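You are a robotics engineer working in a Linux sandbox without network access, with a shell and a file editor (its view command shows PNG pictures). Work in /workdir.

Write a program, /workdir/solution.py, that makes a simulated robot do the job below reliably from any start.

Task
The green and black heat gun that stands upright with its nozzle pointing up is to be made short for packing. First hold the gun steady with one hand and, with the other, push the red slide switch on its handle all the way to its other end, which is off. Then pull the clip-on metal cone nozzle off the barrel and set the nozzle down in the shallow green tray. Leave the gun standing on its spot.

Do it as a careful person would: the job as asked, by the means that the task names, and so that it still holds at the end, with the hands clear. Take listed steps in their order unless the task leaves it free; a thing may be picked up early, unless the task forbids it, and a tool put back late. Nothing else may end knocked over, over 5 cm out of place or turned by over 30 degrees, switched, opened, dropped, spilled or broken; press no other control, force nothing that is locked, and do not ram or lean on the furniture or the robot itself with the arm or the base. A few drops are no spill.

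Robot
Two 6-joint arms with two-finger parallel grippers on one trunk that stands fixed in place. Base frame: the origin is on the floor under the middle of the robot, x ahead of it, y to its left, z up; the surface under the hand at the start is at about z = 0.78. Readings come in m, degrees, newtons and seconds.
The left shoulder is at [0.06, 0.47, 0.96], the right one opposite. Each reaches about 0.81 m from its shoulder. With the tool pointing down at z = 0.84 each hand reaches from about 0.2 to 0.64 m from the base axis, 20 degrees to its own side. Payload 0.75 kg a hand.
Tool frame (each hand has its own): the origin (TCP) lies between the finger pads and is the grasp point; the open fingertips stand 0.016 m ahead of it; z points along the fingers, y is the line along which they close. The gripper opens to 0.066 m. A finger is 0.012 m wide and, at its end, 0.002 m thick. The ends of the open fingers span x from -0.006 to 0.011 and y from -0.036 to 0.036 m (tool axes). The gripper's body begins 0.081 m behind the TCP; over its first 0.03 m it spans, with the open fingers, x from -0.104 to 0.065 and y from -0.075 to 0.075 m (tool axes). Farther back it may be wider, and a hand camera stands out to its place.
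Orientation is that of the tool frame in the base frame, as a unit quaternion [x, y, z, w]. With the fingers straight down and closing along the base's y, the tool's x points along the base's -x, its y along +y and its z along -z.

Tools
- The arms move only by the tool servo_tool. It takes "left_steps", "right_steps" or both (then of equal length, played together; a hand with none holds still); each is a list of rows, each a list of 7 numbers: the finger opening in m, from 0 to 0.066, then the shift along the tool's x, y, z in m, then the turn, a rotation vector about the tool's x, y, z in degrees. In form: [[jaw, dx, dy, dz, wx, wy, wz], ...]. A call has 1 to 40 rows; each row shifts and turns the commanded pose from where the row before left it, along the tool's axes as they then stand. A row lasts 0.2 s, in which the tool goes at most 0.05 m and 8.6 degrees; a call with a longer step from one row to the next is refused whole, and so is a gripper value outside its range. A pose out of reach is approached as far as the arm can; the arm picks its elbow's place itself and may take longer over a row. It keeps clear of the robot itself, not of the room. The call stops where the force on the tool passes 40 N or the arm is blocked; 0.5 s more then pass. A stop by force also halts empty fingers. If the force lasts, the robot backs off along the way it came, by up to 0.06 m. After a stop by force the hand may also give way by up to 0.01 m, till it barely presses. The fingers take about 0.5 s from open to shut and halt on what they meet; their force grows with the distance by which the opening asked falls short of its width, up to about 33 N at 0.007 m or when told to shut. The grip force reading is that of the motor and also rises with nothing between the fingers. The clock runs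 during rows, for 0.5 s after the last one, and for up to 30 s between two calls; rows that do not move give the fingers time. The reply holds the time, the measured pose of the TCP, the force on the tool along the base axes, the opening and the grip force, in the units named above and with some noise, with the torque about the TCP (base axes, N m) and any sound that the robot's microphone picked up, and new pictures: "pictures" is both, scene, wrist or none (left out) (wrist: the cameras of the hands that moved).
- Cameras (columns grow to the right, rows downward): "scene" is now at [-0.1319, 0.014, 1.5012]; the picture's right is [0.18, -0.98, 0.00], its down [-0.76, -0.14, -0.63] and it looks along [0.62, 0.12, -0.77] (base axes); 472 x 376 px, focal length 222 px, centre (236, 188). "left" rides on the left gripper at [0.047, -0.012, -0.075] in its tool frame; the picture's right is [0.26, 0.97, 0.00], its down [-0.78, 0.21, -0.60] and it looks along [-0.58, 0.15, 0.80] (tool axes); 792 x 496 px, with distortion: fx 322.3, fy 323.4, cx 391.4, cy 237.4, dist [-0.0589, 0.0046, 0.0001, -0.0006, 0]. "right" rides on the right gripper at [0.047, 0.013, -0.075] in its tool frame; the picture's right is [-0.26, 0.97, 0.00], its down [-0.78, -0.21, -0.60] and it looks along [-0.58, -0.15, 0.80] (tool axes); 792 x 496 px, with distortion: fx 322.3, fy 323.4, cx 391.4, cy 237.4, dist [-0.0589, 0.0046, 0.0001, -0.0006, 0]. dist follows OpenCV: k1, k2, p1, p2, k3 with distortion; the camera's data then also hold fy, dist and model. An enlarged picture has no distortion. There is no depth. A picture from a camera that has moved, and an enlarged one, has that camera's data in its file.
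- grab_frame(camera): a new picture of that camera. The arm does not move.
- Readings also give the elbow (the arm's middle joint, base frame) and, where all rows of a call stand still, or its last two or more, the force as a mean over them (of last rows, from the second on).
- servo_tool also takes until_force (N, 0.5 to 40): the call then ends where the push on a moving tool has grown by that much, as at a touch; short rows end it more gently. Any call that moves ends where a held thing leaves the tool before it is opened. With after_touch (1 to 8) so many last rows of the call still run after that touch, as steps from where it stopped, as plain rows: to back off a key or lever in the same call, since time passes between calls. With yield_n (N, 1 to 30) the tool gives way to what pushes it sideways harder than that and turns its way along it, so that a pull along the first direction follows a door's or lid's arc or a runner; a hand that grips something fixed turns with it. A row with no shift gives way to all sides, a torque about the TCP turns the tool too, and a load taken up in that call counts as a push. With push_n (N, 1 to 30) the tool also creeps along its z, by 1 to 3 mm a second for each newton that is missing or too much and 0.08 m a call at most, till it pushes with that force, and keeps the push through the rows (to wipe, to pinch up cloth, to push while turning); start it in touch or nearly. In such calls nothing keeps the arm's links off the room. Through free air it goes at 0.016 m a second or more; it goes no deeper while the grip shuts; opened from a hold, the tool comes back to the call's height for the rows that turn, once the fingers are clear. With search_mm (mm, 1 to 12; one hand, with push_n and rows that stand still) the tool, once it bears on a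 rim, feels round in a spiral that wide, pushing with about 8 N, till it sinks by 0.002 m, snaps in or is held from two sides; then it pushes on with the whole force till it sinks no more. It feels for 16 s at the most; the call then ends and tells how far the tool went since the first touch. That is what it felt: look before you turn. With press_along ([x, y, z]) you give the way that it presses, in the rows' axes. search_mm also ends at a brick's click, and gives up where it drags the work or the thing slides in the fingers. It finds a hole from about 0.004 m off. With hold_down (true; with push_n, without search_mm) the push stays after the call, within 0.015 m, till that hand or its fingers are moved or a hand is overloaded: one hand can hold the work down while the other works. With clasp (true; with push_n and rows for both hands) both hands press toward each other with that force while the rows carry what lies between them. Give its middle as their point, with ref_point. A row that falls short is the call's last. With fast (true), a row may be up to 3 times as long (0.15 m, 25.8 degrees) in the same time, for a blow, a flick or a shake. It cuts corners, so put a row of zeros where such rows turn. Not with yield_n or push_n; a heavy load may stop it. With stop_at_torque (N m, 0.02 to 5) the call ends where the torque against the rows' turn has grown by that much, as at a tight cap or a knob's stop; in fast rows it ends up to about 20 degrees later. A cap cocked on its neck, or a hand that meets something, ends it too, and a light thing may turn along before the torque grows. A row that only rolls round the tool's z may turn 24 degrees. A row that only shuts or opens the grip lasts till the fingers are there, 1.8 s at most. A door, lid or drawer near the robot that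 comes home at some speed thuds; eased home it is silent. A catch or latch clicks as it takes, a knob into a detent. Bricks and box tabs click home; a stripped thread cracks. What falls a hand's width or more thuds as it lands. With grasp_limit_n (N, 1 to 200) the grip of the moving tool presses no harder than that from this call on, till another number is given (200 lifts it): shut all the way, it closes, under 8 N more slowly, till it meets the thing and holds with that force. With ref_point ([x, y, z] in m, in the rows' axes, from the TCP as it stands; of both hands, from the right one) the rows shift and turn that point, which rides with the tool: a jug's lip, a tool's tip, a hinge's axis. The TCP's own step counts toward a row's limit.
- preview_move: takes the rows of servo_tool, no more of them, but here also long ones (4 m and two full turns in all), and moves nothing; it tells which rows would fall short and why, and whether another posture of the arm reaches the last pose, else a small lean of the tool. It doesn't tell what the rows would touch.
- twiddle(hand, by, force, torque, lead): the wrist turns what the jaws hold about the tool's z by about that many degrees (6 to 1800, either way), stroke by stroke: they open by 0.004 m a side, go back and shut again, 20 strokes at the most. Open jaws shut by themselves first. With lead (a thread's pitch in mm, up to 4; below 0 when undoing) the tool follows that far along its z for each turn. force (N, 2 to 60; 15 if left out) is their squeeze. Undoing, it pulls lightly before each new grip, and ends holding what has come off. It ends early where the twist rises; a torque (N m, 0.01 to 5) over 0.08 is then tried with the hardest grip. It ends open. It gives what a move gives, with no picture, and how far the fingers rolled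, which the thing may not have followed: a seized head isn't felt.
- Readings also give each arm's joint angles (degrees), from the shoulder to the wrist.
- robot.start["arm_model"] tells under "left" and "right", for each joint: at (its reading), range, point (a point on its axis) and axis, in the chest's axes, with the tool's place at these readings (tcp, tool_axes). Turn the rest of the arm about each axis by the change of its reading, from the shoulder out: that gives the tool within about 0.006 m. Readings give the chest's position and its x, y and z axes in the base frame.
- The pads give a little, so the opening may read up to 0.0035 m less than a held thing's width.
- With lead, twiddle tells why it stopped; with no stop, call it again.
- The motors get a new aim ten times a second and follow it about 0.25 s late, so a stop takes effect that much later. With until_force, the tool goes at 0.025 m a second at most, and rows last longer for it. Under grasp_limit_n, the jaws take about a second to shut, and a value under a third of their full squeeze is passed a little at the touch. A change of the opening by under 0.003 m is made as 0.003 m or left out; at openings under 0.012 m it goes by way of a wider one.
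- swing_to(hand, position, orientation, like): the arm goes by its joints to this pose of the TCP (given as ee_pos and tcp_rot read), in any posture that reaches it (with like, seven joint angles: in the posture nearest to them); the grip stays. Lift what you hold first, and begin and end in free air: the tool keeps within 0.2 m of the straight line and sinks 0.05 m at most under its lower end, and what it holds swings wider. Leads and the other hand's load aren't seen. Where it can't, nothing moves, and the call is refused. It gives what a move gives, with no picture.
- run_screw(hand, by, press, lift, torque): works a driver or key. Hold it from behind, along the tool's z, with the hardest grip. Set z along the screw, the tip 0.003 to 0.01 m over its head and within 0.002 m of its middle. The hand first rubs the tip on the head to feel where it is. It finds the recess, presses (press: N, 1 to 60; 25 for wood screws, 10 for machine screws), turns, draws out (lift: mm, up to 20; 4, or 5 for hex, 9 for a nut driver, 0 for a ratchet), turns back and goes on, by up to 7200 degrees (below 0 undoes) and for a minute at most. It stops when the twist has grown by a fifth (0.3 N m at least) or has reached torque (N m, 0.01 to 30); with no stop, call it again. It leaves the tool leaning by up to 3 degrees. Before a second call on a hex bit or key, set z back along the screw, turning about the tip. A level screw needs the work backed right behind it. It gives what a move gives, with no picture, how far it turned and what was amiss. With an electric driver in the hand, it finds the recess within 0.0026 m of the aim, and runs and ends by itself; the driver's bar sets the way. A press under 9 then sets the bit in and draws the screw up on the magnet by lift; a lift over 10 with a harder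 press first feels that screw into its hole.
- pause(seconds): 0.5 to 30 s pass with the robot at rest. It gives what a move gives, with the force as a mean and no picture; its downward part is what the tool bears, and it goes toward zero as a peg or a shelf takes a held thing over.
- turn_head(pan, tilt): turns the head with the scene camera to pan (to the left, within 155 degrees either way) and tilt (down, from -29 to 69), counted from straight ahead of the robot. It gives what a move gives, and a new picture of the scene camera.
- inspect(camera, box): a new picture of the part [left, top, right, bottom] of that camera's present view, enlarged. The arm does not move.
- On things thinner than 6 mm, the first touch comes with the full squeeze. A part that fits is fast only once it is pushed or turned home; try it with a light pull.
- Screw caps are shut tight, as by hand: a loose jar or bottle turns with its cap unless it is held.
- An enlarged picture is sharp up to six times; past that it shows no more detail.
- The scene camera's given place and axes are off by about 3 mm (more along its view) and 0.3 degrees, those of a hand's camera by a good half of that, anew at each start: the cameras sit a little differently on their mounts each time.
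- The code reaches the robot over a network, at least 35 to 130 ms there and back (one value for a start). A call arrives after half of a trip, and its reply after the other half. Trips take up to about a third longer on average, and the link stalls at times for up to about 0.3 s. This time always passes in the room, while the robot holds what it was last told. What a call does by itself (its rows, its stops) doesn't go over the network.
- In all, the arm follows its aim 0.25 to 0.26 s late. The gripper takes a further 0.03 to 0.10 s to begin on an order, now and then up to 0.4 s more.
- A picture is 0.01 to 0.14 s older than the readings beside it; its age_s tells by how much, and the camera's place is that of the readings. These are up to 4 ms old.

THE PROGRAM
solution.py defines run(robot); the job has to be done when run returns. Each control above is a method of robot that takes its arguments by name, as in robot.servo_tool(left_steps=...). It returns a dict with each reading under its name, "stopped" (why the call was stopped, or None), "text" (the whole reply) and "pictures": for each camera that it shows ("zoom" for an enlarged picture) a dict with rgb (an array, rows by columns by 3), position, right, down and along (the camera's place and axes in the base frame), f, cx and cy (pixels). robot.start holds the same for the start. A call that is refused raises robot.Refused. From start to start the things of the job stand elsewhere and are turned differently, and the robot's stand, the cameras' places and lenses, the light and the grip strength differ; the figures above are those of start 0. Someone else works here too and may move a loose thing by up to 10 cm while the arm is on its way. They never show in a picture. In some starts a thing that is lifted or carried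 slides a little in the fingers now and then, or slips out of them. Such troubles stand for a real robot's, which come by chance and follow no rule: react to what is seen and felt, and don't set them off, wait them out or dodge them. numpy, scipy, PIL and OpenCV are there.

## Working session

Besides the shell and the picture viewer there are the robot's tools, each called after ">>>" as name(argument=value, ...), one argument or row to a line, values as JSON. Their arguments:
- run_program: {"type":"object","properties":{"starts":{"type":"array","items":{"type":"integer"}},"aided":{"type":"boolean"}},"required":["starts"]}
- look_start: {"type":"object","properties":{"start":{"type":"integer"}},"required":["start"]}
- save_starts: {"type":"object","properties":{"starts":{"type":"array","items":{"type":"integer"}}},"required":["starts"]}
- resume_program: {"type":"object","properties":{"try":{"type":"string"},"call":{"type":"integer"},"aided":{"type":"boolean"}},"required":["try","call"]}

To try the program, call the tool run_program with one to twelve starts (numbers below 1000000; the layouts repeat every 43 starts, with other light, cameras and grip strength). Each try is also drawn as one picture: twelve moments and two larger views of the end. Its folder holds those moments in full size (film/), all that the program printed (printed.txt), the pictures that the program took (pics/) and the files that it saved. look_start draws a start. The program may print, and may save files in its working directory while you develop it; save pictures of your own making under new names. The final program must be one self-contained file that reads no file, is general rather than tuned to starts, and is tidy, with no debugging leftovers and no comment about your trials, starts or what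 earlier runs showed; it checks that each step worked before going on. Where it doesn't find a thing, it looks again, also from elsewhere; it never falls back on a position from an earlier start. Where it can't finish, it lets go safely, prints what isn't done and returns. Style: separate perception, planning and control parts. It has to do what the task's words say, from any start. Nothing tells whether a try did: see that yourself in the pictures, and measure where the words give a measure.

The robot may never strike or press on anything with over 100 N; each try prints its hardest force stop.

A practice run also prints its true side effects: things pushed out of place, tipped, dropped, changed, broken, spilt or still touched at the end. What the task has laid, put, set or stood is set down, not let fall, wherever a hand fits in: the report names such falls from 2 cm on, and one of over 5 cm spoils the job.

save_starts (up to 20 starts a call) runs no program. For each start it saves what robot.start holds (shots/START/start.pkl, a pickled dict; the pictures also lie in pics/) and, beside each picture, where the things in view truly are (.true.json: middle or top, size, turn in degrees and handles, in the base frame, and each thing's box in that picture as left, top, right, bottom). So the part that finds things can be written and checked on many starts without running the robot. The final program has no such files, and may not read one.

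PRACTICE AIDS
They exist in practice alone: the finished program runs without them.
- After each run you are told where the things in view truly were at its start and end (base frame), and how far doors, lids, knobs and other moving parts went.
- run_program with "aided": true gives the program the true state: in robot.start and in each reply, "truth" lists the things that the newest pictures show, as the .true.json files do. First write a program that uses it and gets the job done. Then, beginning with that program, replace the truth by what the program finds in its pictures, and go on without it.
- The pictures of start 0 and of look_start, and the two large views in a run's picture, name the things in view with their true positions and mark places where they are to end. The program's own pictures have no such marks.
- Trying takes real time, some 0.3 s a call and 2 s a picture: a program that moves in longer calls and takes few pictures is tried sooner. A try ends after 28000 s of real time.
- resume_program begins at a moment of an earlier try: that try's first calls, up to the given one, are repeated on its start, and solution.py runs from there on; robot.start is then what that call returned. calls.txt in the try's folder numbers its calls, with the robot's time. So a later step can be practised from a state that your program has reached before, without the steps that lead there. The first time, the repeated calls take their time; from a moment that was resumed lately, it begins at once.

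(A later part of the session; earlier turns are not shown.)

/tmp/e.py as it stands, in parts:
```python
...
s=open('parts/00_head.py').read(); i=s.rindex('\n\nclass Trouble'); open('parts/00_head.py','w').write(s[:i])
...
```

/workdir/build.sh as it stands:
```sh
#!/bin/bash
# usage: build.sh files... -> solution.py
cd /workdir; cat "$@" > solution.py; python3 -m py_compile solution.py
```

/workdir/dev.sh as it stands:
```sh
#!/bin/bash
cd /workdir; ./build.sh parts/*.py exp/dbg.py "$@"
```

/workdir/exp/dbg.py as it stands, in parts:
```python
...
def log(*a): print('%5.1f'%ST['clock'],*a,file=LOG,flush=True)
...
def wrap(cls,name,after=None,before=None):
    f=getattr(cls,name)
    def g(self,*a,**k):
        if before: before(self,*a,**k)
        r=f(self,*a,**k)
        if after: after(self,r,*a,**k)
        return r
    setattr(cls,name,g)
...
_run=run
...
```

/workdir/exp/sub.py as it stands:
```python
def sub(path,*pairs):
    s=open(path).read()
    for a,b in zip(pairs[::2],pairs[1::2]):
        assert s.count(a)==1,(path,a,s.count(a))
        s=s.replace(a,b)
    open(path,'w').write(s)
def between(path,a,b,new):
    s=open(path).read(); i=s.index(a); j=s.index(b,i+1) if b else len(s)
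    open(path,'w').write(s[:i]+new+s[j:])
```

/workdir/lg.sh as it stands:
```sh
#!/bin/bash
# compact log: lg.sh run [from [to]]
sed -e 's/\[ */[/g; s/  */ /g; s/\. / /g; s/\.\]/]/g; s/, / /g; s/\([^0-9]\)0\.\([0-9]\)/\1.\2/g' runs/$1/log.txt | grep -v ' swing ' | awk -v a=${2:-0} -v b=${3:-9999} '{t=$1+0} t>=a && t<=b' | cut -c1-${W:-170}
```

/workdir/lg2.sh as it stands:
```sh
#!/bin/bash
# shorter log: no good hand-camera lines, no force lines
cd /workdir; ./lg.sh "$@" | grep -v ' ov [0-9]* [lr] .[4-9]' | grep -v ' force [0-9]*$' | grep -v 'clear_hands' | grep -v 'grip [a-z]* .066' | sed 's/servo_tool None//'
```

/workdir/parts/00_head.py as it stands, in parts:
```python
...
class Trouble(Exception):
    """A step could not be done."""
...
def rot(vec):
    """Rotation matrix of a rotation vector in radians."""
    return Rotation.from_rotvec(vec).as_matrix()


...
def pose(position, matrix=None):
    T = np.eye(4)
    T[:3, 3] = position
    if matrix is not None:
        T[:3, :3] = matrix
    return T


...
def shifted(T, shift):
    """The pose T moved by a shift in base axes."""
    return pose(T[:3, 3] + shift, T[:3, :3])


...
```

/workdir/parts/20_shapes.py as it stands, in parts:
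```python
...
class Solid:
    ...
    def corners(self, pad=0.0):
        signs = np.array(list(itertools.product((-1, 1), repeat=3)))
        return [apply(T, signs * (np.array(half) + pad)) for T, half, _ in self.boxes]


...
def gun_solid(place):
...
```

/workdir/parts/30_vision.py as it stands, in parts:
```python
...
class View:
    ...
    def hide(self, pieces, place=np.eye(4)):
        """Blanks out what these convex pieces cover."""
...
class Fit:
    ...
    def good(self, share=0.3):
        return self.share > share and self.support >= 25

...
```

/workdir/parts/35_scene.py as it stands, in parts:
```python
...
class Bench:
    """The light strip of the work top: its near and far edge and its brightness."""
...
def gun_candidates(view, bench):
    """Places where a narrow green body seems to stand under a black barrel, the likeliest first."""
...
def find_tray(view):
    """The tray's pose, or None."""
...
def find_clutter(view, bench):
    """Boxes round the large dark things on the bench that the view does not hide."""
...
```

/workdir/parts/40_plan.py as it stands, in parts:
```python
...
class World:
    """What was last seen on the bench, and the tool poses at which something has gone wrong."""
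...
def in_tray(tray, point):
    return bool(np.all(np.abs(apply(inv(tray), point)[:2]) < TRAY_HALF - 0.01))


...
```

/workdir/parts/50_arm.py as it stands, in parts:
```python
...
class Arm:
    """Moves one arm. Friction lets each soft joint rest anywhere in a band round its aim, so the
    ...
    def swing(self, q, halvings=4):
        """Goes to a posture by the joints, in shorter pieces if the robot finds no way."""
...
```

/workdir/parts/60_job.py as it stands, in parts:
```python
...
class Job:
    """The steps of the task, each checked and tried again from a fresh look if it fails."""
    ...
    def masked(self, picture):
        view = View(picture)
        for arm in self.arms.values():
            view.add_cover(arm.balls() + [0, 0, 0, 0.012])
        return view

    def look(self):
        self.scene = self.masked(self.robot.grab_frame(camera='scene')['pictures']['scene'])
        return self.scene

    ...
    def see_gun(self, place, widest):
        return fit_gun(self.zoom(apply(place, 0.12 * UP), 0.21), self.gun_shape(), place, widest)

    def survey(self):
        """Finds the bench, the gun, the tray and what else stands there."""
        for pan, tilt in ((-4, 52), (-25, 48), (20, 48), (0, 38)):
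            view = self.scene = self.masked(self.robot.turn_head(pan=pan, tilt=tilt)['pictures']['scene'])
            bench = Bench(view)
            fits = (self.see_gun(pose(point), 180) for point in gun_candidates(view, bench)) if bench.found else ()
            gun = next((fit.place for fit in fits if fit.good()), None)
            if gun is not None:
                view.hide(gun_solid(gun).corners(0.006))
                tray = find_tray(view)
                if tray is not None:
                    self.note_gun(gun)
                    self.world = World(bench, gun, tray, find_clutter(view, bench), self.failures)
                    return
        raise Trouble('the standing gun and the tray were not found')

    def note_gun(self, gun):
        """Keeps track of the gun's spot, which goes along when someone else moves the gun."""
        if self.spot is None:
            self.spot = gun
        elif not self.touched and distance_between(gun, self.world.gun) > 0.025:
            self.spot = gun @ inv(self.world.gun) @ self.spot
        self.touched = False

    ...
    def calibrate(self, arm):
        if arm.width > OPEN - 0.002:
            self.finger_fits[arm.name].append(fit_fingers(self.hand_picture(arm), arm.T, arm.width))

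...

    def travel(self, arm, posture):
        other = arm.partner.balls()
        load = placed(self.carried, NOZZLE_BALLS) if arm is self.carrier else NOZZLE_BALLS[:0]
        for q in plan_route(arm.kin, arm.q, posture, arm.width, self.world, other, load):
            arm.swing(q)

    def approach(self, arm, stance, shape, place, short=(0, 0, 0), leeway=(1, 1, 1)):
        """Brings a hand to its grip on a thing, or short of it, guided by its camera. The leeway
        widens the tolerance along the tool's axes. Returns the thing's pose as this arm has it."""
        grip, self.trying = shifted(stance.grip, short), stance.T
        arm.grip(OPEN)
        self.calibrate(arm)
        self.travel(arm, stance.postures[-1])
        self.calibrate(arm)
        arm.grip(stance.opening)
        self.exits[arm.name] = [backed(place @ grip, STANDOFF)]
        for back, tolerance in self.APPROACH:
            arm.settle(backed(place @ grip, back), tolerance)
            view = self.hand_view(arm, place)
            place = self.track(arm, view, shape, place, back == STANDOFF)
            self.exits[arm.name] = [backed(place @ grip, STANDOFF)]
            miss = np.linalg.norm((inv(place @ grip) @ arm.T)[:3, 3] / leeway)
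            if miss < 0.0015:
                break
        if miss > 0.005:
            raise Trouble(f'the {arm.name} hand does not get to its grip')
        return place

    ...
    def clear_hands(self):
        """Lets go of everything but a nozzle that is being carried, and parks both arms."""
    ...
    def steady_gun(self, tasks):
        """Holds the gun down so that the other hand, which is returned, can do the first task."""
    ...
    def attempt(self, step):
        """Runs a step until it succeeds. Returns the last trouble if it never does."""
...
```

```bash
cd /workdir; W=150 ./lg2.sh 054_start1093 0 130 | grep -v ' press \| ov [0-9]* [lr] \|fingers' | head -50
```

```text
 3.7 survey call 2
 4.9 scene ov 1 .73 190 [.531 -.0561] yaw -45.6 g[.481 -.096 .906] y-46.0 t0 sw.016 n[.527 -.051 1.046] t0
 4.9 on gun True [('.59' 107) ('.60' 110) ('.59' 107)]
 4.9 switch_off call 5
 4.9 approach right 2.7(az86 p12 r0) q[26 42 76 -87 -58 64]
 25.3 arrived call 23 g[.481 -.096 .906] y-46.0 t0 sw.016 n[.527 -.051 1.046] t0
 26.8 grip right .0 .0588 26.7 g[.478 -.097 .906] y-46.0 t0 sw.016 n[.525 -.052 1.046] t0
 28.1 scene ov 8 .69 155 [.5272 -.0581] yaw -45.9 g[.477 -.098 .906] y-46.0 t0 sw.016 n[.523 -.053 1.046] t0
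 28.1 approach left .4(az-31 p15 r-60) q[63 53 70 66 -34 8]
 35.1 grip left .0 .0 20.6 g[.477 -.098 .906] y-46.0 t0 sw.016 n[.523 -.053 1.046] t0
 45.4 arrived call 45 g[.477 -.098 .906] y-46.0 t0 sw.016 n[.523 -.053 1.046] t0
 48.1 switch seen None g[.477 -.098 .906] y-46.0 t0 sw.0159 n[.523 -.053 1.046] t0
 49.4 switch seen None g[.477 -.098 .906] y-46.0 t0 sw.0155 n[.523 -.053 1.046] t0
 50.7 ! 52  click
 52.0 ! 54  click
 53.4 switch seen None g[.477 -.098 .906] y-46.0 t0 sw-.0 n[.523 -.053 1.046] t0
 54.7 switch seen None g[.477 -.098 .906] y-46.0 t0 sw-.0 n[.523 -.053 1.046] t0
 54.7 pushed .0164
 58.6 switch seen .016 g[.477 -.098 .906] y-46.0 t0 sw.0 n[.523 -.053 1.046] t0
 58.6 pull_nozzle call 62
 64.2 relax right z .9430 [-0 0 -1] .0584 g[.477 -.098 .906] y-46.0 t0 sw.0 n[.523 -.053 1.046] t0
 74.0 approach right .6(az56 p12 r0) q[35 31 97 -41 -33 32]
 89.5 arrived call 87 g[.477 -.098 .906] y-46.0 t0 sw.0 n[.523 -.053 1.046] t0
 91.0 grip right .0 .0574 26.3 g[.476 -.098 .906] y-46.0 t0 sw.0 n[.523 -.053 1.046] t0
 92.1 scene ov 28 .75 130 [.5261 -.0584] yaw -45.5 g[.476 -.099 .906] y-45.0 t0 sw.0 n[.522 -.053 1.046] t0
 92.1 TROUBLE there is no room for the second hand g[.476 -.099 .906] y-45.0 t0 sw.0 n[.522 -.053 1.046] t0
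 93.4 relax right z .9507 [0 -0 1] .0574 g[.476 -.099 .906] y-45.0 t0 sw.0 n[.523 -.053 1.046] t0
101.8 survey call 96
102.9 scene ov 29 .73 188 [.5262 -.0584] yaw -45.5 g[.476 -.099 .906] y-45.0 t0 sw.0 n[.523 -.053 1.046] t0
102.9 pull_nozzle call 98
102.9 approach right 2.0(az26 p-0 r0) q[48 36 99 29 -49 -20]
121.1 arrived call 116 g[.476 -.099 .906] y-45.0 t0 sw.0 n[.523 -.053 1.046] t0
122.6 grip right .0 .0577 25.7 g[.476 -.099 .906] y-45.0 t0 sw.0 n[.522 -.053 1.046] t0
123.7 scene ov 36 .72 77 [.5255 -.059 ] yaw -45.9 g[.475 -.099 .906] y-46.0 t0 sw.0 n[.522 -.054 1.046] t0
123.7 approach left 2.9(az-79 p16 r-0) q[38 41 51 68 42 -75]
```

```bash
cd /workdir; cp -r parts parts_ctx7a
cat > exp/moved.py <<'E'
MODES={(0.389,-0.08):'gun6',(0.402,-0.23):'gun10',(0.475,-0.026):'tray',(0.406,-0.252):'relay',(0.389,-0.134):'giveup'}
def experiment(robot):
    c=[t for t in robot.start['truth'] if t['name']=='standing heat gun'][0]['centre']
    mode=min(MODES.items(),key=lambda kv:np.hypot(kv[0][0]-c[0],kv[0][1]-c[1]))[1]; log('MODE',mode); print(mode)
    once={}
    def after(s,r):
        if once.get('done'): return
        once['done']=1
        if mode=='gun6': s.spot=s.world.gun=shifted(s.world.gun,[0.02,0.055,0])
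        if mode=='gun10': s.spot=s.world.gun=shifted(s.world.gun@pose([0,0,0],rot([0,0,0.3])),[0.04,0.09,0])
        if mode=='tray': s.world.tray=shifted(s.world.tray,[0.03,0.06,0])
    wrap(Job,'survey',after=after)
    if mode=='relay':
        f=Job.plan_laying
        def g(s,spots):
            if not s.set_down and not once.get('picked') and in_tray(s.world.tray,spots[0][0]): return np.inf,None
            return f(s,spots)
        Job.plan_laying=g; wrap(Job,'pick_nozzle',after=lambda *a:once.update(picked=1))
    if mode=='giveup':
        globals()['tray_has_moved']=lambda *a:True
    _run(robot)
E
./dev.sh exp/moved.py
```

```text
(no output)
```

>>> run_program(
  starts=[1121,1139,1137,1119,1128],
  aided=true,
)

```text
start 1121: the program ran to its end; ended at 178 s after 169 calls; force stops 1, the hardest at 57 N; side effects: none; picture: runs/055_start1121/film.png
truly, at the start (base frame, m): standing heat gun middle [0.389, -0.08, 0.906], turned 105.0 degrees; standing heat gun switch middle [0.399, -0.077, 0.868], slid to 0.016 (shut 0.0, open 0.016); clip-on cone nozzle middle [0.326, -0.096, 1.046], turned 105.0 degrees; passed tray top [0.366, 0.271, 0.784], turned -8.0 degrees; passed tray middle [0.366, 0.271, 0.795], turned -8.0 degrees; parts tray middle [0.44, -0.434, 0.84], turned 89.0 degrees
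truly, at the end (base frame, m): standing heat gun middle [0.412, -0.066, 0.906], turned 96.0 degrees; standing heat gun switch middle [0.408, -0.066, 0.874], slid to 0.0 (shut 0.0, open 0.016); clip-on cone nozzle middle [0.421, 0.289, 0.814], turned -171.0 degrees; passed tray top [0.368, 0.28, 0.784], turned -7.0 degrees; parts tray middle [0.44, -0.434, 0.84], turned 89.0 degrees
truly, parts that move: standing heat gun switch slides from 0 (shut) to 16 (open) mm: 16 at the start, -0 to 16 on the way, 0 at the end
gun6
trouble: the right arm was stopped: stopped (right hand): the force on the tool passed its limit at 57 N (the readings are from after the stop); the commanded pose is now the measured one

start 1139: the program ran to its end; ended at 193 s after 186 calls; force stops 0; side effects: none; picture: runs/055_start1139/film.png
truly, at the start (base frame, m): standing heat gun middle [0.402, -0.23, 0.906], turned 57.0 degrees; standing heat gun switch middle [0.411, -0.236, 0.868], slid to 0.016 (shut 0.0, open 0.016); clip-on cone nozzle middle [0.347, -0.195, 1.046], turned 57.0 degrees; passed tray top [0.395, 0.121, 0.784], turned 164.0 degrees; parts tray middle [0.429, -0.55, 0.84], turned 89.0 degrees
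truly, at the end (base frame, m): standing heat gun middle [0.401, -0.233, 0.906], turned 57.0 degrees; standing heat gun switch middle [0.398, -0.231, 0.874], slid to 0.0 (shut 0.0, open 0.016); clip-on cone nozzle middle [0.337, 0.117, 0.814], turned 29.0 degrees; passed tray top [0.396, 0.122, 0.784], turned 163.0 degrees; parts tray middle [0.429, -0.55, 0.84], turned 89.0 degrees
truly, parts that move: standing heat gun switch slides from 0 (shut) to 16 (open) mm: 16 at the start, -0 to 16 on the way, 0 at the end
gun10
trouble: the barrel is not between the fingers

start 1137: the program ran to its end; ended at 151 s after 145 calls; force stops 0; side effects: none; picture: runs/055_start1137/film.png
truly, at the start (base frame, m): standing heat gun middle [0.475, -0.026, 0.906], turned -81.0 degrees; standing heat gun switch middle [0.464, -0.028, 0.868], slid to 0.016 (shut 0.0, open 0.016); clip-on cone nozzle middle [0.539, -0.016, 1.046], turned -81.0 degrees; passed tray top [0.376, 0.227, 0.784], turned 73.0 degrees; passed tray middle [0.376, 0.227, 0.795], turned 73.0 degrees
truly, at the end (base frame, m): standing heat gun middle [0.474, -0.027, 0.906], turned -80.0 degrees; standing heat gun switch middle [0.478, -0.027, 0.874], slid to 0.0 (shut 0.0, open 0.016); clip-on cone nozzle middle [0.378, 0.176, 0.814], turned -94.0 degrees; passed tray top [0.378, 0.225, 0.784], turned 73.0 degrees; parts tray middle [0.44, -0.505, 0.84], turned 89.0 degrees
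truly, parts that move: standing heat gun switch slides from 0 (shut) to 16 (open) mm: 16 at the start, -0 to 16 on the way, 0 at the end
tray
trouble: the tray has been moved

start 1119: the program ran to its end; ended at 272 s after 233 calls; force stops 0; side effects: none; picture: runs/055_start1119/film.png
truly, at the start (base frame, m): standing heat gun middle [0.406, -0.252, 0.906], turned -3.0 degrees; standing heat gun switch middle [0.406, -0.263, 0.868], slid to 0.016 (shut 0.0, open 0.016); clip-on cone nozzle middle [0.41, -0.187, 1.046], turned -3.0 degrees; passed tray top [0.384, 0.221, 0.784], turned 40.0 degrees; parts tray middle [0.44, -0.569, 0.84], turned 89.0 degrees
truly, at the end (base frame, m): standing heat gun middle [0.41, -0.252, 0.906], turned -4.0 degrees; standing heat gun switch middle [0.41, -0.248, 0.874], slid to 0.0 (shut 0.0, open 0.016); clip-on cone nozzle middle [0.386, 0.208, 0.814], turned 142.0 degrees; passed tray top [0.387, 0.218, 0.784], turned 40.0 degrees; parts tray middle [0.44, -0.569, 0.84], turned 89.0 degrees
truly, parts that move: standing heat gun switch slides from 0 (shut) to 16 (open) mm: 16 at the start, -0 to 16 on the way, 0 at the end
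relay

start 1128: the program ran to its end; ended at 236 s after 204 calls; force stops 0; side effects: none; picture: runs/055_start1128/film.png
truly, at the start (base frame, m): standing heat gun middle [0.389, -0.134, 0.906], turned -112.0 degrees; standing heat gun switch middle [0.379, -0.13, 0.868], slid to 0.016 (shut 0.0, open 0.016); clip-on cone nozzle middle [0.449, -0.159, 1.046], turned -112.0 degrees; passed tray top [0.524, 0.144, 0.784], turned -100.0 degrees
truly, at the end (base frame, m): standing heat gun middle [0.391, -0.138, 0.906], turned -112.0 degrees; standing heat gun switch middle [0.394, -0.139, 0.874], slid to 0.0 (shut 0.0, open 0.016); clip-on cone nozzle middle [0.382, 0.011, 0.81], turned -56.0 degrees; passed tray top [0.524, 0.144, 0.784], turned -100.0 degrees
truly, parts that move: standing heat gun switch slides from 0 (shut) to 16 (open) mm: 16 at the start, -0 to 16 on the way, 0 at the end
giveup
trouble: the tray has been moved
trouble: the tray has been moved
trouble: the tray has been moved
trouble: the tray has been moved
trouble: the tray has been moved
trouble: the tray has been moved
trouble: the tray has been moved
Not done: the nozzle is not in the tray (the tray has been moved).
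```

```bash
cd /workdir; python3 rep.py 055; W=170 ./lg.sh 055_start1139 0 45 | grep -v fingers | head -24; echo; head -14 runs/055_start1121/log.txt | cut -c1-200; sed -n 55,108p parts/35_scene.py; grep -n "class Fit" -A16 parts/30_vision.py; grep -n "^def refine_pose" -A62 parts/30_vision.py
```

```text
055_start1119 ongun:0.75 L2.0 R0.2 c3 c3 p17/F5 R0.5 L4.5 pop24 t1/0 t38/37 T t37/36 t7/3 PICK L0.8 t7/0 t7/7 T t5/0 end272.0
055_start1121 ongun:0.63 R0.5 <16.6 STOP stopped (right hand): the force on the tool passed its limit at 57 N (the readings are fro> [16.6 the right arm was stopped: stopped (right hand): t] R0.7 L0.2 c3 c8 p13/F13 L0.3 pop t6/2 t23/19 T t12/9 end177.2
055_start1128 ongun:0.68 R0.4 L0.1 c11 c11 p13/F23 L3.1 pop22 t4/2 [130.1 the tray has been moved] t77/77 [149.7 the tray has been moved] t77/78 [159.2 the tray has been moved] t78/78 [168.6 the tray has been moved] t77/78 [178.5 the tray has been moved] t78/78 [188.4 the tray has been moved] t77/78 [199.0 the tray has been moved] t46/47 t41/42 T t41/43 t9/9 end235.6
055_start1137 ongun:0.63 R0.7 L0.0 c4 c8 p14/F12 L1.3 pop16 t2/0 [105.5 the tray has been moved] t59/58 t23/24 T t21/20 end150.6
055_start1139 ongun:0.59 L0.4 [37.4 the barrel is not between the fingers] L0.8 R0.1 c2 c2 p17/F5 R0.1 pop14 t3/1 t15/12 T t11/7 end192.5
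 .0 MODE gun10
 .0 clear_hands call None
 2.4 survey call 2
 3.5 scene ov 1 .61 120 [.345 -.1935] yaw 57.9 g[.402 -.23 .906] y57.0 t0 sw.016 n[.347 -.195 1.046] t0
 3.5 on gun True [('.57' 107) ('.37' 68) ('.59' 111)]
 3.5 switch_off call 5
 3.5 clear_hands call 5
 3.5 approach left .4(az-75 p12 r0) q[55 37 87 -47 -29 38]
 3.5 grip left .066 .066 .1 g[.402 -.23 .906] y57.0 t0 sw.016 n[.347 -.195 1.046] t0
 12.1 grip left .066 .066 .0 g[.402 -.23 .906] y57.0 t0 sw.016 n[.347 -.195 1.046] t0
 13.4 ov 2 l .43 59 3 [-30.8 -12.6 -22.9] [3.4 2.3 -3 ] F [1 -2 6] 
 15.9 ov 3 l .23 65 4 [6.2 -4.5 16.1] [.5 -.3 1.8] F [-8 13 2] 
 20.8 ov 4 l .23 51 4 [-1.1 .2 -2.7] [-.1 .4 .1] F [2 -3 -10] 
 22.4 ov 5 l .30 70 4 [.6 3.1 -2.8] [.8 0 -.1] F [-7 15 3] 
 27.0 ov 6 l .34 76 4 [6 .9 7.9] [.3 .5 -.1] F [8 -14 -6] 
 31.2 ov 7 l .35 81 4 [3.6 1.9 .7] [-.3 2.1 .5] F [2 -2 4] 
 35.5 ov 8 l .29 68 4 [.4 -.2 .6] [-.1 -.1 -0 ] F [1 -1 1] 
 35.5 arrived call 36 g[.402 -.23 .906] y57.0 t0 sw.016 n[.347 -.195 1.046] t0
 37.4 grip left .0 .0 25.7 g[.402 -.23 .906] y57.0 t0 sw.016 n[.347 -.195 1.046] t0
 37.4 clear_hands call 37
 38.3 relax left z .9456 [-3 5 -1] .0 g[.402 -.23 .906] y57.0 t0 sw.016 n[.347 -.195 1.046] t0

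  0.0 MODE gun6
  0.0 clear_hands call None
  2.0   swing left [  0 -25  85   0 105   0] off [ 0.4  0.8 -0.6 -0.1  0.2  0.3]
  3.7   swing right [  0 -25  85   0 105   0] off [ 0.3  1.2 -0.8  0.   0.4  0.3]
  3.7 survey call 2
  4.9   scene ov 1 0.66 142 [ 0.3298 -0.092 ] yaw 104.9 g[0.389, -0.08, 0.906] y105.0 t0 sw0.016 n[0.326, -0.096, 1.046] t0
  4.9   on gun True [('0.48', 112), ('0.63', 119), ('0.63', 118)]
  4.9 switch_off call 5
  4.9 clear_hands call 5
  4.9 approach right 0.5(az56 p-0 r0) q[ 56  22 126   0 -59   0]
  4.9   grip right 0.066 0.0659 0.1 g[0.389, -0.08, 0.906] y105.0 t0 sw0.016 n[0.326, -0.096, 1.046] t0
  4.9   fingers [ 1.8 -0.2  1.2] 49
 10.7   swing right [ 17 -12 106   0  38   1] off [-0.1 -1.  -0.4 -0.2  0.5  0.2]
 15.4   swing right [ 44   8 142  -1 -75   2] off [-0.1 -0.5 -0.6  0.1  0.1  0. ]
    return GRID[peaks][np.argsort(-score[peaks])][:3]


def fit_standing(view, shape, places, reach, shifts=1):
    """The best fit of a thing on the bench, begun from the best matching of these places."""
    starts = []
    for place in places:
        points = shape.outline(view, place, 8)[0]
        for shift, score in best_shifts(view, shape, place, reach, shifts) if len(points) > 10 else []:
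            middle = apply(place, points.mean(axis=0))
            moved = view.point_at(view.pixels(middle) + shift, middle[2])
            starts.append((score - 0.3 * len(points), shifted(place, moved - middle)))
    starts.sort(key=lambda start: -start[0])
    fits = [refine_pose(view, shape, place, place[:3, 3], [0.005, 0.005, 0.3, 0.02, 0.02, 0.001])
            for _, place in starts[:5 * shifts]]
    return max(fits, key=Fit.merit, default=Fit(places[0], 0, 0))


def fit_gun(view, shape, place, widest):
    """The gun near a place, turned from it by up to so many degrees."""
    for turns, reach in ((np.arange(-widest, widest + 1, 15), 36), (np.arange(-12, 13, 3), 3)):
        fit = fit_standing(view, shape, [place @ pose([0, 0, 0], rot(turn * UP)) for turn in np.radians(turns)], reach)
        place = fit.place = standing(*apply(fit.place, 0.12 * UP)[:2], heading(fit.place[:, 0]))
    return fit


def green_evidence(view):
    """For each cell of the grid: 1 where the tray's green is seen, -1 where not, 0 where hidden."""
    green, seen = from_above(view, view.green(), 0.6 * TRAY_HEIGHT * UP)
    return np.float32((2 * green - 1) * seen)


def tray_has_moved(view, tray):
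    evidence = green_evidence(view)
    outside = (np.abs(apply(inv(tray), GRID)[..., :2]) - TRAY_HALF).max(axis=2)
    wrong = ((outside < -0.02) & (evidence < -0.5)) | ((outside > 0.02) & (outside < 0.12) & (evidence > 0.5))
    return ndimage.binary_opening(wrong, np.ones((2, 2))).sum() * CELL ** 2 > 0.0015


def find_tray(view):
    """The tray's pose, or None."""
    evidence = green_evidence(view)
    offsets = np.stack(np.meshgrid(*[np.arange(-36, 37) * CELL] * 2, indexing='ij'), -1)
    best = (0.4 * 4 * TRAY_HALF.prod() / CELL ** 2, None)
    for yaw in np.radians(np.arange(0, 180, 4)):
        outside = (np.abs(offsets @ rot([0, 0, yaw])[:2, :2]) - TRAY_HALF).max(axis=2)
        inside, ring = np.float32(outside < 0.003), np.float32((outside >= 0.003) & (outside < 0.025))
        score = (cv2.filter2D(evidence, -1, inside, borderType=cv2.BORDER_CONSTANT)
                 - cv2.filter2D(np.maximum(evidence, 0), -1, ring, borderType=cv2.BORDER_CONSTANT))
        if score.max() > best[0]:
            best = score.max(), standing(*GRID[score == score.max()][0, :2], yaw)
    return best[1]


154:class Fit:
155-    """A shape's pose as found in a picture, the share of its outline that matched, and how many points did."""
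156-
157-    def __init__(self, place, share, support):
158-        self.place, self.share, self.support = place, share, support
159-
160-    def good(self, share=0.3):
161-        return self.share > share and self.support >= 25
162-
163-    def merit(self):
164-        return self.share * np.sqrt(self.support)
165-
166-
167-def refine_pose(view, shape, prior, pivot, spread, start=None, reaches=(12, 8, 5, 3, 3)):
168-    """Fits the outline to the picture. The pose may leave the prior by a turn about the pivot and a
169-    shift; spread holds the six standard deviations of these, in base axes."""
170-    def moved(x):
167:def refine_pose(view, shape, prior, pivot, spread, start=None, reaches=(12, 8, 5, 3, 3)):
168-    """Fits the outline to the picture. The pose may leave the prior by a turn about the pivot and a
169-    shift; spread holds the six standard deviations of these, in base axes."""
170-    def moved(x):
171-        turn = rot(x[:3])
172-        return pose(pivot + x[3:] - turn @ pivot, turn) @ prior
173-
174-    spread, x = np.asarray(spread, float), np.zeros(6)
175-    if start is not None:
176-        change = start @ inv(prior)
177-        x = np.r_[rotvec(change[:3, :3]), apply(change, pivot) - pivot]
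178-    share = support = 0
179-    for reach in reaches:
180-        points, outward, found, weight = find_edges(view, shape, moved(x), reach)
181-        if np.count_nonzero(weight) < 12:
182-            return Fit(prior, 0, 0)
183-
184-        def misses(x):
185-            return np.sum((view.pixels(apply(moved(x), points)) - found) * outward, axis=1)
186-
187-        miss, scale = misses(x), reach / 4
188-        slopes = np.column_stack([(misses(x + 1e-6 * e) - miss) / 1e-6 for e in np.eye(6)])
189-        step = np.zeros(6)
190-        for i in range(10):
191-            soft = scale * (3 if i < 2 else 1)
192-            w = 0.3 * weight ** 2 / (soft ** 2 + (miss + slopes @ step) ** 2)
193-            step = np.linalg.solve(slopes.T @ (slopes * w[:, None]) + np.diag(spread ** -2),
194-                                   -slopes.T @ (w * miss) - x / spread ** 2)
195-        x = x + step
196-        distance = np.linalg.norm(apply(moved(x), points) - view.T[:3, 3], axis=1)
197-        matched = (np.abs(misses(x)) < np.maximum(1.5, 0.001 * view.focal[0] / distance)) & (weight > 0)
198-        share, support = matched.mean(), int(matched.sum())
199-    return Fit(moved(x), share, support)
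200-
201-
202-def search_pose(view, shape, prior, pivot, spread, reach):
203-    """Like refine_pose, for a prior that may be reach pixels off."""
204-    points = shape.outline(view, prior, 8)[0]
205-    if len(points) < 10:
206-        return Fit(prior, 0, 0)
207-    eye, middle = view.T[:3, 3], apply(prior, points.mean(axis=0))
208-    pixel, distance = view.pixels(middle), np.linalg.norm(middle - eye)
209-    fits = [refine_pose(view, shape, prior, pivot, spread,
210-                        shifted(prior, eye + distance * view.rays(pixel + shift) - middle), (16, 12, 8, 5, 3, 3))
211-            for shift, _ in best_shifts(view, shape, prior, reach, 3)]
212-    return max(fits, key=lambda fit: fit.support * fit.share)
```

```bash
cd /workdir; python3 - <<'E'
import sys; sys.path.insert(0,'exp')
from sub import *
between('parts/60_job.py','''    def survey(self):''','''    def note_gun(''','''    def find_gun(self, bench):
        """The gun's pose in the head's present view, or None."""
        fits = (self.see_gun(pose(point), 180) for point in gun_candidates(self.scene, bench))
        return next((fit.place for fit in fits if fit.good()), None)

    def survey(self):
        """Finds the bench, the gun, the tray and what else stands there."""
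        for pan, tilt in ((-4, 52), (-25, 48), (20, 48), (0, 38)):
            view = self.scene = self.masked(self.robot.turn_head(pan=pan, tilt=tilt)['pictures']['scene'])
            bench = Bench(view)
            gun = self.find_gun(bench) if bench.found else None
            if gun is not None:
                view.hide(gun_solid(gun).corners(0.006))
                tray = find_tray(view)
                if tray is not None:
                    self.note_gun(gun)
                    self.world = World(bench, gun, tray, find_clutter(view, bench), self.failures)
                    return
        raise Trouble('the standing gun and the tray were not found')

    def watch_gun(self):
        """Ends the present step if the gun is seen to stand elsewhere now."""
        self.look()
        fit = self.see_gun(self.world.gun, 15)
        gun = fit.place if fit.good() else self.find_gun(self.world.bench)
        if gun is not None and np.linalg.norm((gun - self.world.gun)[:3, 3]) > 0.025:
            self.note_gun(gun)
            self.world.gun = gun
            raise Trouble('the gun has been moved')

''')
sub('parts/60_job.py',
'''    def travel(self, arm, posture):
        other''','''    def travel(self, arm, posture, watch=False):
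        """Goes to a posture round what is in the way, and may watch the gun after each leg."""
        other''',
'''            arm.swing(q)

    def approach''','''            arm.swing(q)
            if watch:
                self.watch_gun()

    def approach''',
'''        self.travel(arm, stance.postures[-1])
        self.calibrate(arm)''','''        self.travel(arm, stance.postures[-1], watch=self.holder is None)
        self.calibrate(arm)''')
E
cat > exp/moved.py <<'E'
def experiment(robot):
    c=[t for t in robot.start['truth'] if t['name']=='standing heat gun'][0]['centre']
    rs=np.random.default_rng(int(1e3*c[0])); a=rs.uniform(0,7); d=rs.uniform(0.04,0.1); once={}
    def after(s,r):
        if once.get('done'): return
        once['done']=1; s.spot=s.world.gun=shifted(s.world.gun,[0.4*d*np.cos(a),d*np.sign(np.sin(a)),0]); log('MOVED',d,a)
    wrap(Job,'survey',after=after)
    job=Job(robot); print(job.attempt(lambda:job.steady_gun([switch_pushes,nozzle_pulls]))); job.clear_hands()
E
./dev.sh exp/moved.py
```

```text
(no output)
```

>>> run_program(
  starts=[1121,1139,1137,1123,1125,1131],
  aided=true,
)

```text
start 1121: the program ran to its end; ended at 48 s after 45 calls; force stops 0; side effects: none; picture: runs/056_start1121/film.png
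truly, at the start (base frame, m): standing heat gun middle [0.389, -0.08, 0.906], turned 105.0 degrees; standing heat gun switch middle [0.399, -0.077, 0.868], slid to 0.016 (shut 0.0, open 0.016); clip-on cone nozzle middle [0.326, -0.096, 1.046], turned 105.0 degrees; passed tray top [0.366, 0.271, 0.784], turned -8.0 degrees; passed tray middle [0.366, 0.271, 0.795], turned -8.0 degrees; parts tray middle [0.44, -0.434, 0.84], turned 89.0 degrees
truly, at the end (base frame, m): standing heat gun middle [0.39, -0.078, 0.906], turned 105.0 degrees; standing heat gun switch middle [0.4, -0.076, 0.868], slid to 0.016 (shut 0.0, open 0.016); clip-on cone nozzle middle [0.327, -0.095, 1.046], turned 105.0 degrees; passed tray top [0.366, 0.271, 0.784], turned -8.0 degrees; parts tray middle [0.44, -0.434, 0.84], turned 89.0 degrees
truly, parts that move: standing heat gun switch slides from 0 (shut) to 16 (open) mm: 16 at the start, 16 to 16 on the way, 16 at the end
trouble: the gun has been moved
None

start 1139: the program ran to its end; ended at 48 s after 48 calls; force stops 0; side effects: none; picture: runs/056_start1139/film.png
truly, at the start (base frame, m): standing heat gun middle [0.402, -0.23, 0.906], turned 57.0 degrees; standing heat gun switch middle [0.411, -0.236, 0.868], slid to 0.016 (shut 0.0, open 0.016); clip-on cone nozzle middle [0.347, -0.195, 1.046], turned 57.0 degrees; passed tray top [0.395, 0.121, 0.784], turned 164.0 degrees; parts tray middle [0.429, -0.55, 0.84], turned 89.0 degrees
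truly, at the end (base frame, m): standing heat gun middle [0.402, -0.229, 0.906], turned 58.0 degrees; standing heat gun switch middle [0.411, -0.234, 0.868], slid to 0.016 (shut 0.0, open 0.016); clip-on cone nozzle middle [0.347, -0.194, 1.046], turned 58.0 degrees; passed tray top [0.395, 0.121, 0.784], turned 164.0 degrees; parts tray middle [0.429, -0.55, 0.84], turned 89.0 degrees
truly, parts that move: standing heat gun switch slides from 0 (shut) to 16 (open) mm: 16 at the start, 16 to 16 on the way, 16 at the end
trouble: the gun has been moved
None

start 1137: the program ran to its end; ended at 47 s after 43 calls; force stops 0; side effects: none; picture: runs/056_start1137/film.png
truly, at the start (base frame, m): standing heat gun middle [0.475, -0.026, 0.906], turned -81.0 degrees; standing heat gun switch middle [0.464, -0.028, 0.868], slid to 0.016 (shut 0.0, open 0.016); clip-on cone nozzle middle [0.539, -0.016, 1.046], turned -81.0 degrees; passed tray top [0.376, 0.227, 0.784], turned 73.0 degrees; passed tray middle [0.376, 0.227, 0.795], turned 73.0 degrees
truly, at the end (base frame, m): standing heat gun middle [0.474, -0.025, 0.906], turned -81.0 degrees; standing heat gun switch middle [0.464, -0.027, 0.868], slid to 0.016 (shut 0.0, open 0.016); clip-on cone nozzle middle [0.538, -0.015, 1.046], turned -81.0 degrees; passed tray top [0.376, 0.227, 0.784], turned 73.0 degrees; parts tray middle [0.44, -0.505, 0.84], turned 89.0 degrees
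truly, parts that move: standing heat gun switch slides from 0 (shut) to 16 (open) mm: 16 at the start, 16 to 16 on the way, 16 at the end
trouble: the gun has been moved
None

start 1123: the program ran to its end; ended at 50 s after 45 calls; force stops 0; side effects: none; picture: runs/056_start1123/film.png
truly, at the start (base frame, m): standing heat gun middle [0.436, -0.087, 0.906], turned -167.0 degrees; standing heat gun switch middle [0.434, -0.076, 0.868], slid to 0.016 (shut 0.0, open 0.016); clip-on cone nozzle middle [0.451, -0.15, 1.046], turned -167.0 degrees; passed tray top [0.437, 0.3, 0.784], turned 6.0 degrees
truly, at the end (base frame, m): standing heat gun middle [0.436, -0.087, 0.906], turned -167.0 degrees; standing heat gun switch middle [0.433, -0.076, 0.868], slid to 0.016 (shut 0.0, open 0.016); clip-on cone nozzle middle [0.451, -0.15, 1.046], turned -167.0 degrees; passed tray top [0.437, 0.3, 0.784], turned 6.0 degrees; parts tray middle [0.44, -0.55, 0.84], turned 89.0 degrees
truly, parts that move: standing heat gun switch slides from 0 (shut) to 16 (open) mm: 16 at the start, 16 to 16 on the way, 16 at the end
trouble: the gun has been moved
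None

start 1125: the program ran to its end; ended at 55 s after 53 calls; force stops 0; side effects: none; picture: runs/056_start1125/film.png
truly, at the start (base frame, m): standing heat gun middle [0.397, -0.114, 0.906], turned 109.0 degrees; standing heat gun switch middle [0.407, -0.11, 0.868], slid to 0.016 (shut 0.0, open 0.016); clip-on cone nozzle middle [0.336, -0.135, 1.046], turned 109.0 degrees; passed tray top [0.387, 0.164, 0.784], turned -177.0 degrees; passed tray middle [0.387, 0.164, 0.795], turned -177.0 degrees
truly, at the end (base frame, m): standing heat gun middle [0.398, -0.113, 0.906], turned 109.0 degrees; standing heat gun switch middle [0.408, -0.109, 0.868], slid to 0.016 (shut 0.0, open 0.016); clip-on cone nozzle middle [0.337, -0.134, 1.046], turned 109.0 degrees; passed tray top [0.387, 0.164, 0.784], turned -177.0 degrees; parts tray middle [0.44, -0.516, 0.84], turned 89.0 degrees
truly, parts that move: standing heat gun switch slides from 0 (shut) to 16 (open) mm: 16 at the start, 16 to 16 on the way, 16 at the end
trouble: the gun has been moved
None

start 1131: the program ran to its end; ended at 51 s after 49 calls; force stops 0; side effects: none; picture: runs/056_start1131/film.png
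truly, at the start (base frame, m): standing heat gun middle [0.346, -0.108, 0.906], turned 92.0 degrees; standing heat gun switch middle [0.357, -0.107, 0.868], slid to 0.016 (shut 0.0, open 0.016); clip-on cone nozzle middle [0.281, -0.11, 1.046], turned 92.0 degrees; passed tray top [0.37, 0.303, 0.784], turned 114.0 degrees; passed tray middle [0.37, 0.303, 0.795], turned 114.0 degrees
truly, at the end (base frame, m): standing heat gun middle [0.345, -0.107, 0.906], turned 93.0 degrees; standing heat gun switch middle [0.355, -0.107, 0.868], slid to 0.016 (shut 0.0, open 0.016); clip-on cone nozzle middle [0.28, -0.11, 1.046], turned 93.0 degrees; passed tray top [0.37, 0.303, 0.784], turned 114.0 degrees; parts tray middle [0.39, -0.527, 0.84], turned 89.0 degrees
truly, parts that move: standing heat gun switch slides from 0 (shut) to 16 (open) mm: 16 at the start, 16 to 16 on the way, 16 at the end
trouble: the gun has been moved
None
```

```bash
cd /workdir; ./dev.sh; cp -r parts parts_ctx7b
```

```text
(no output)
```

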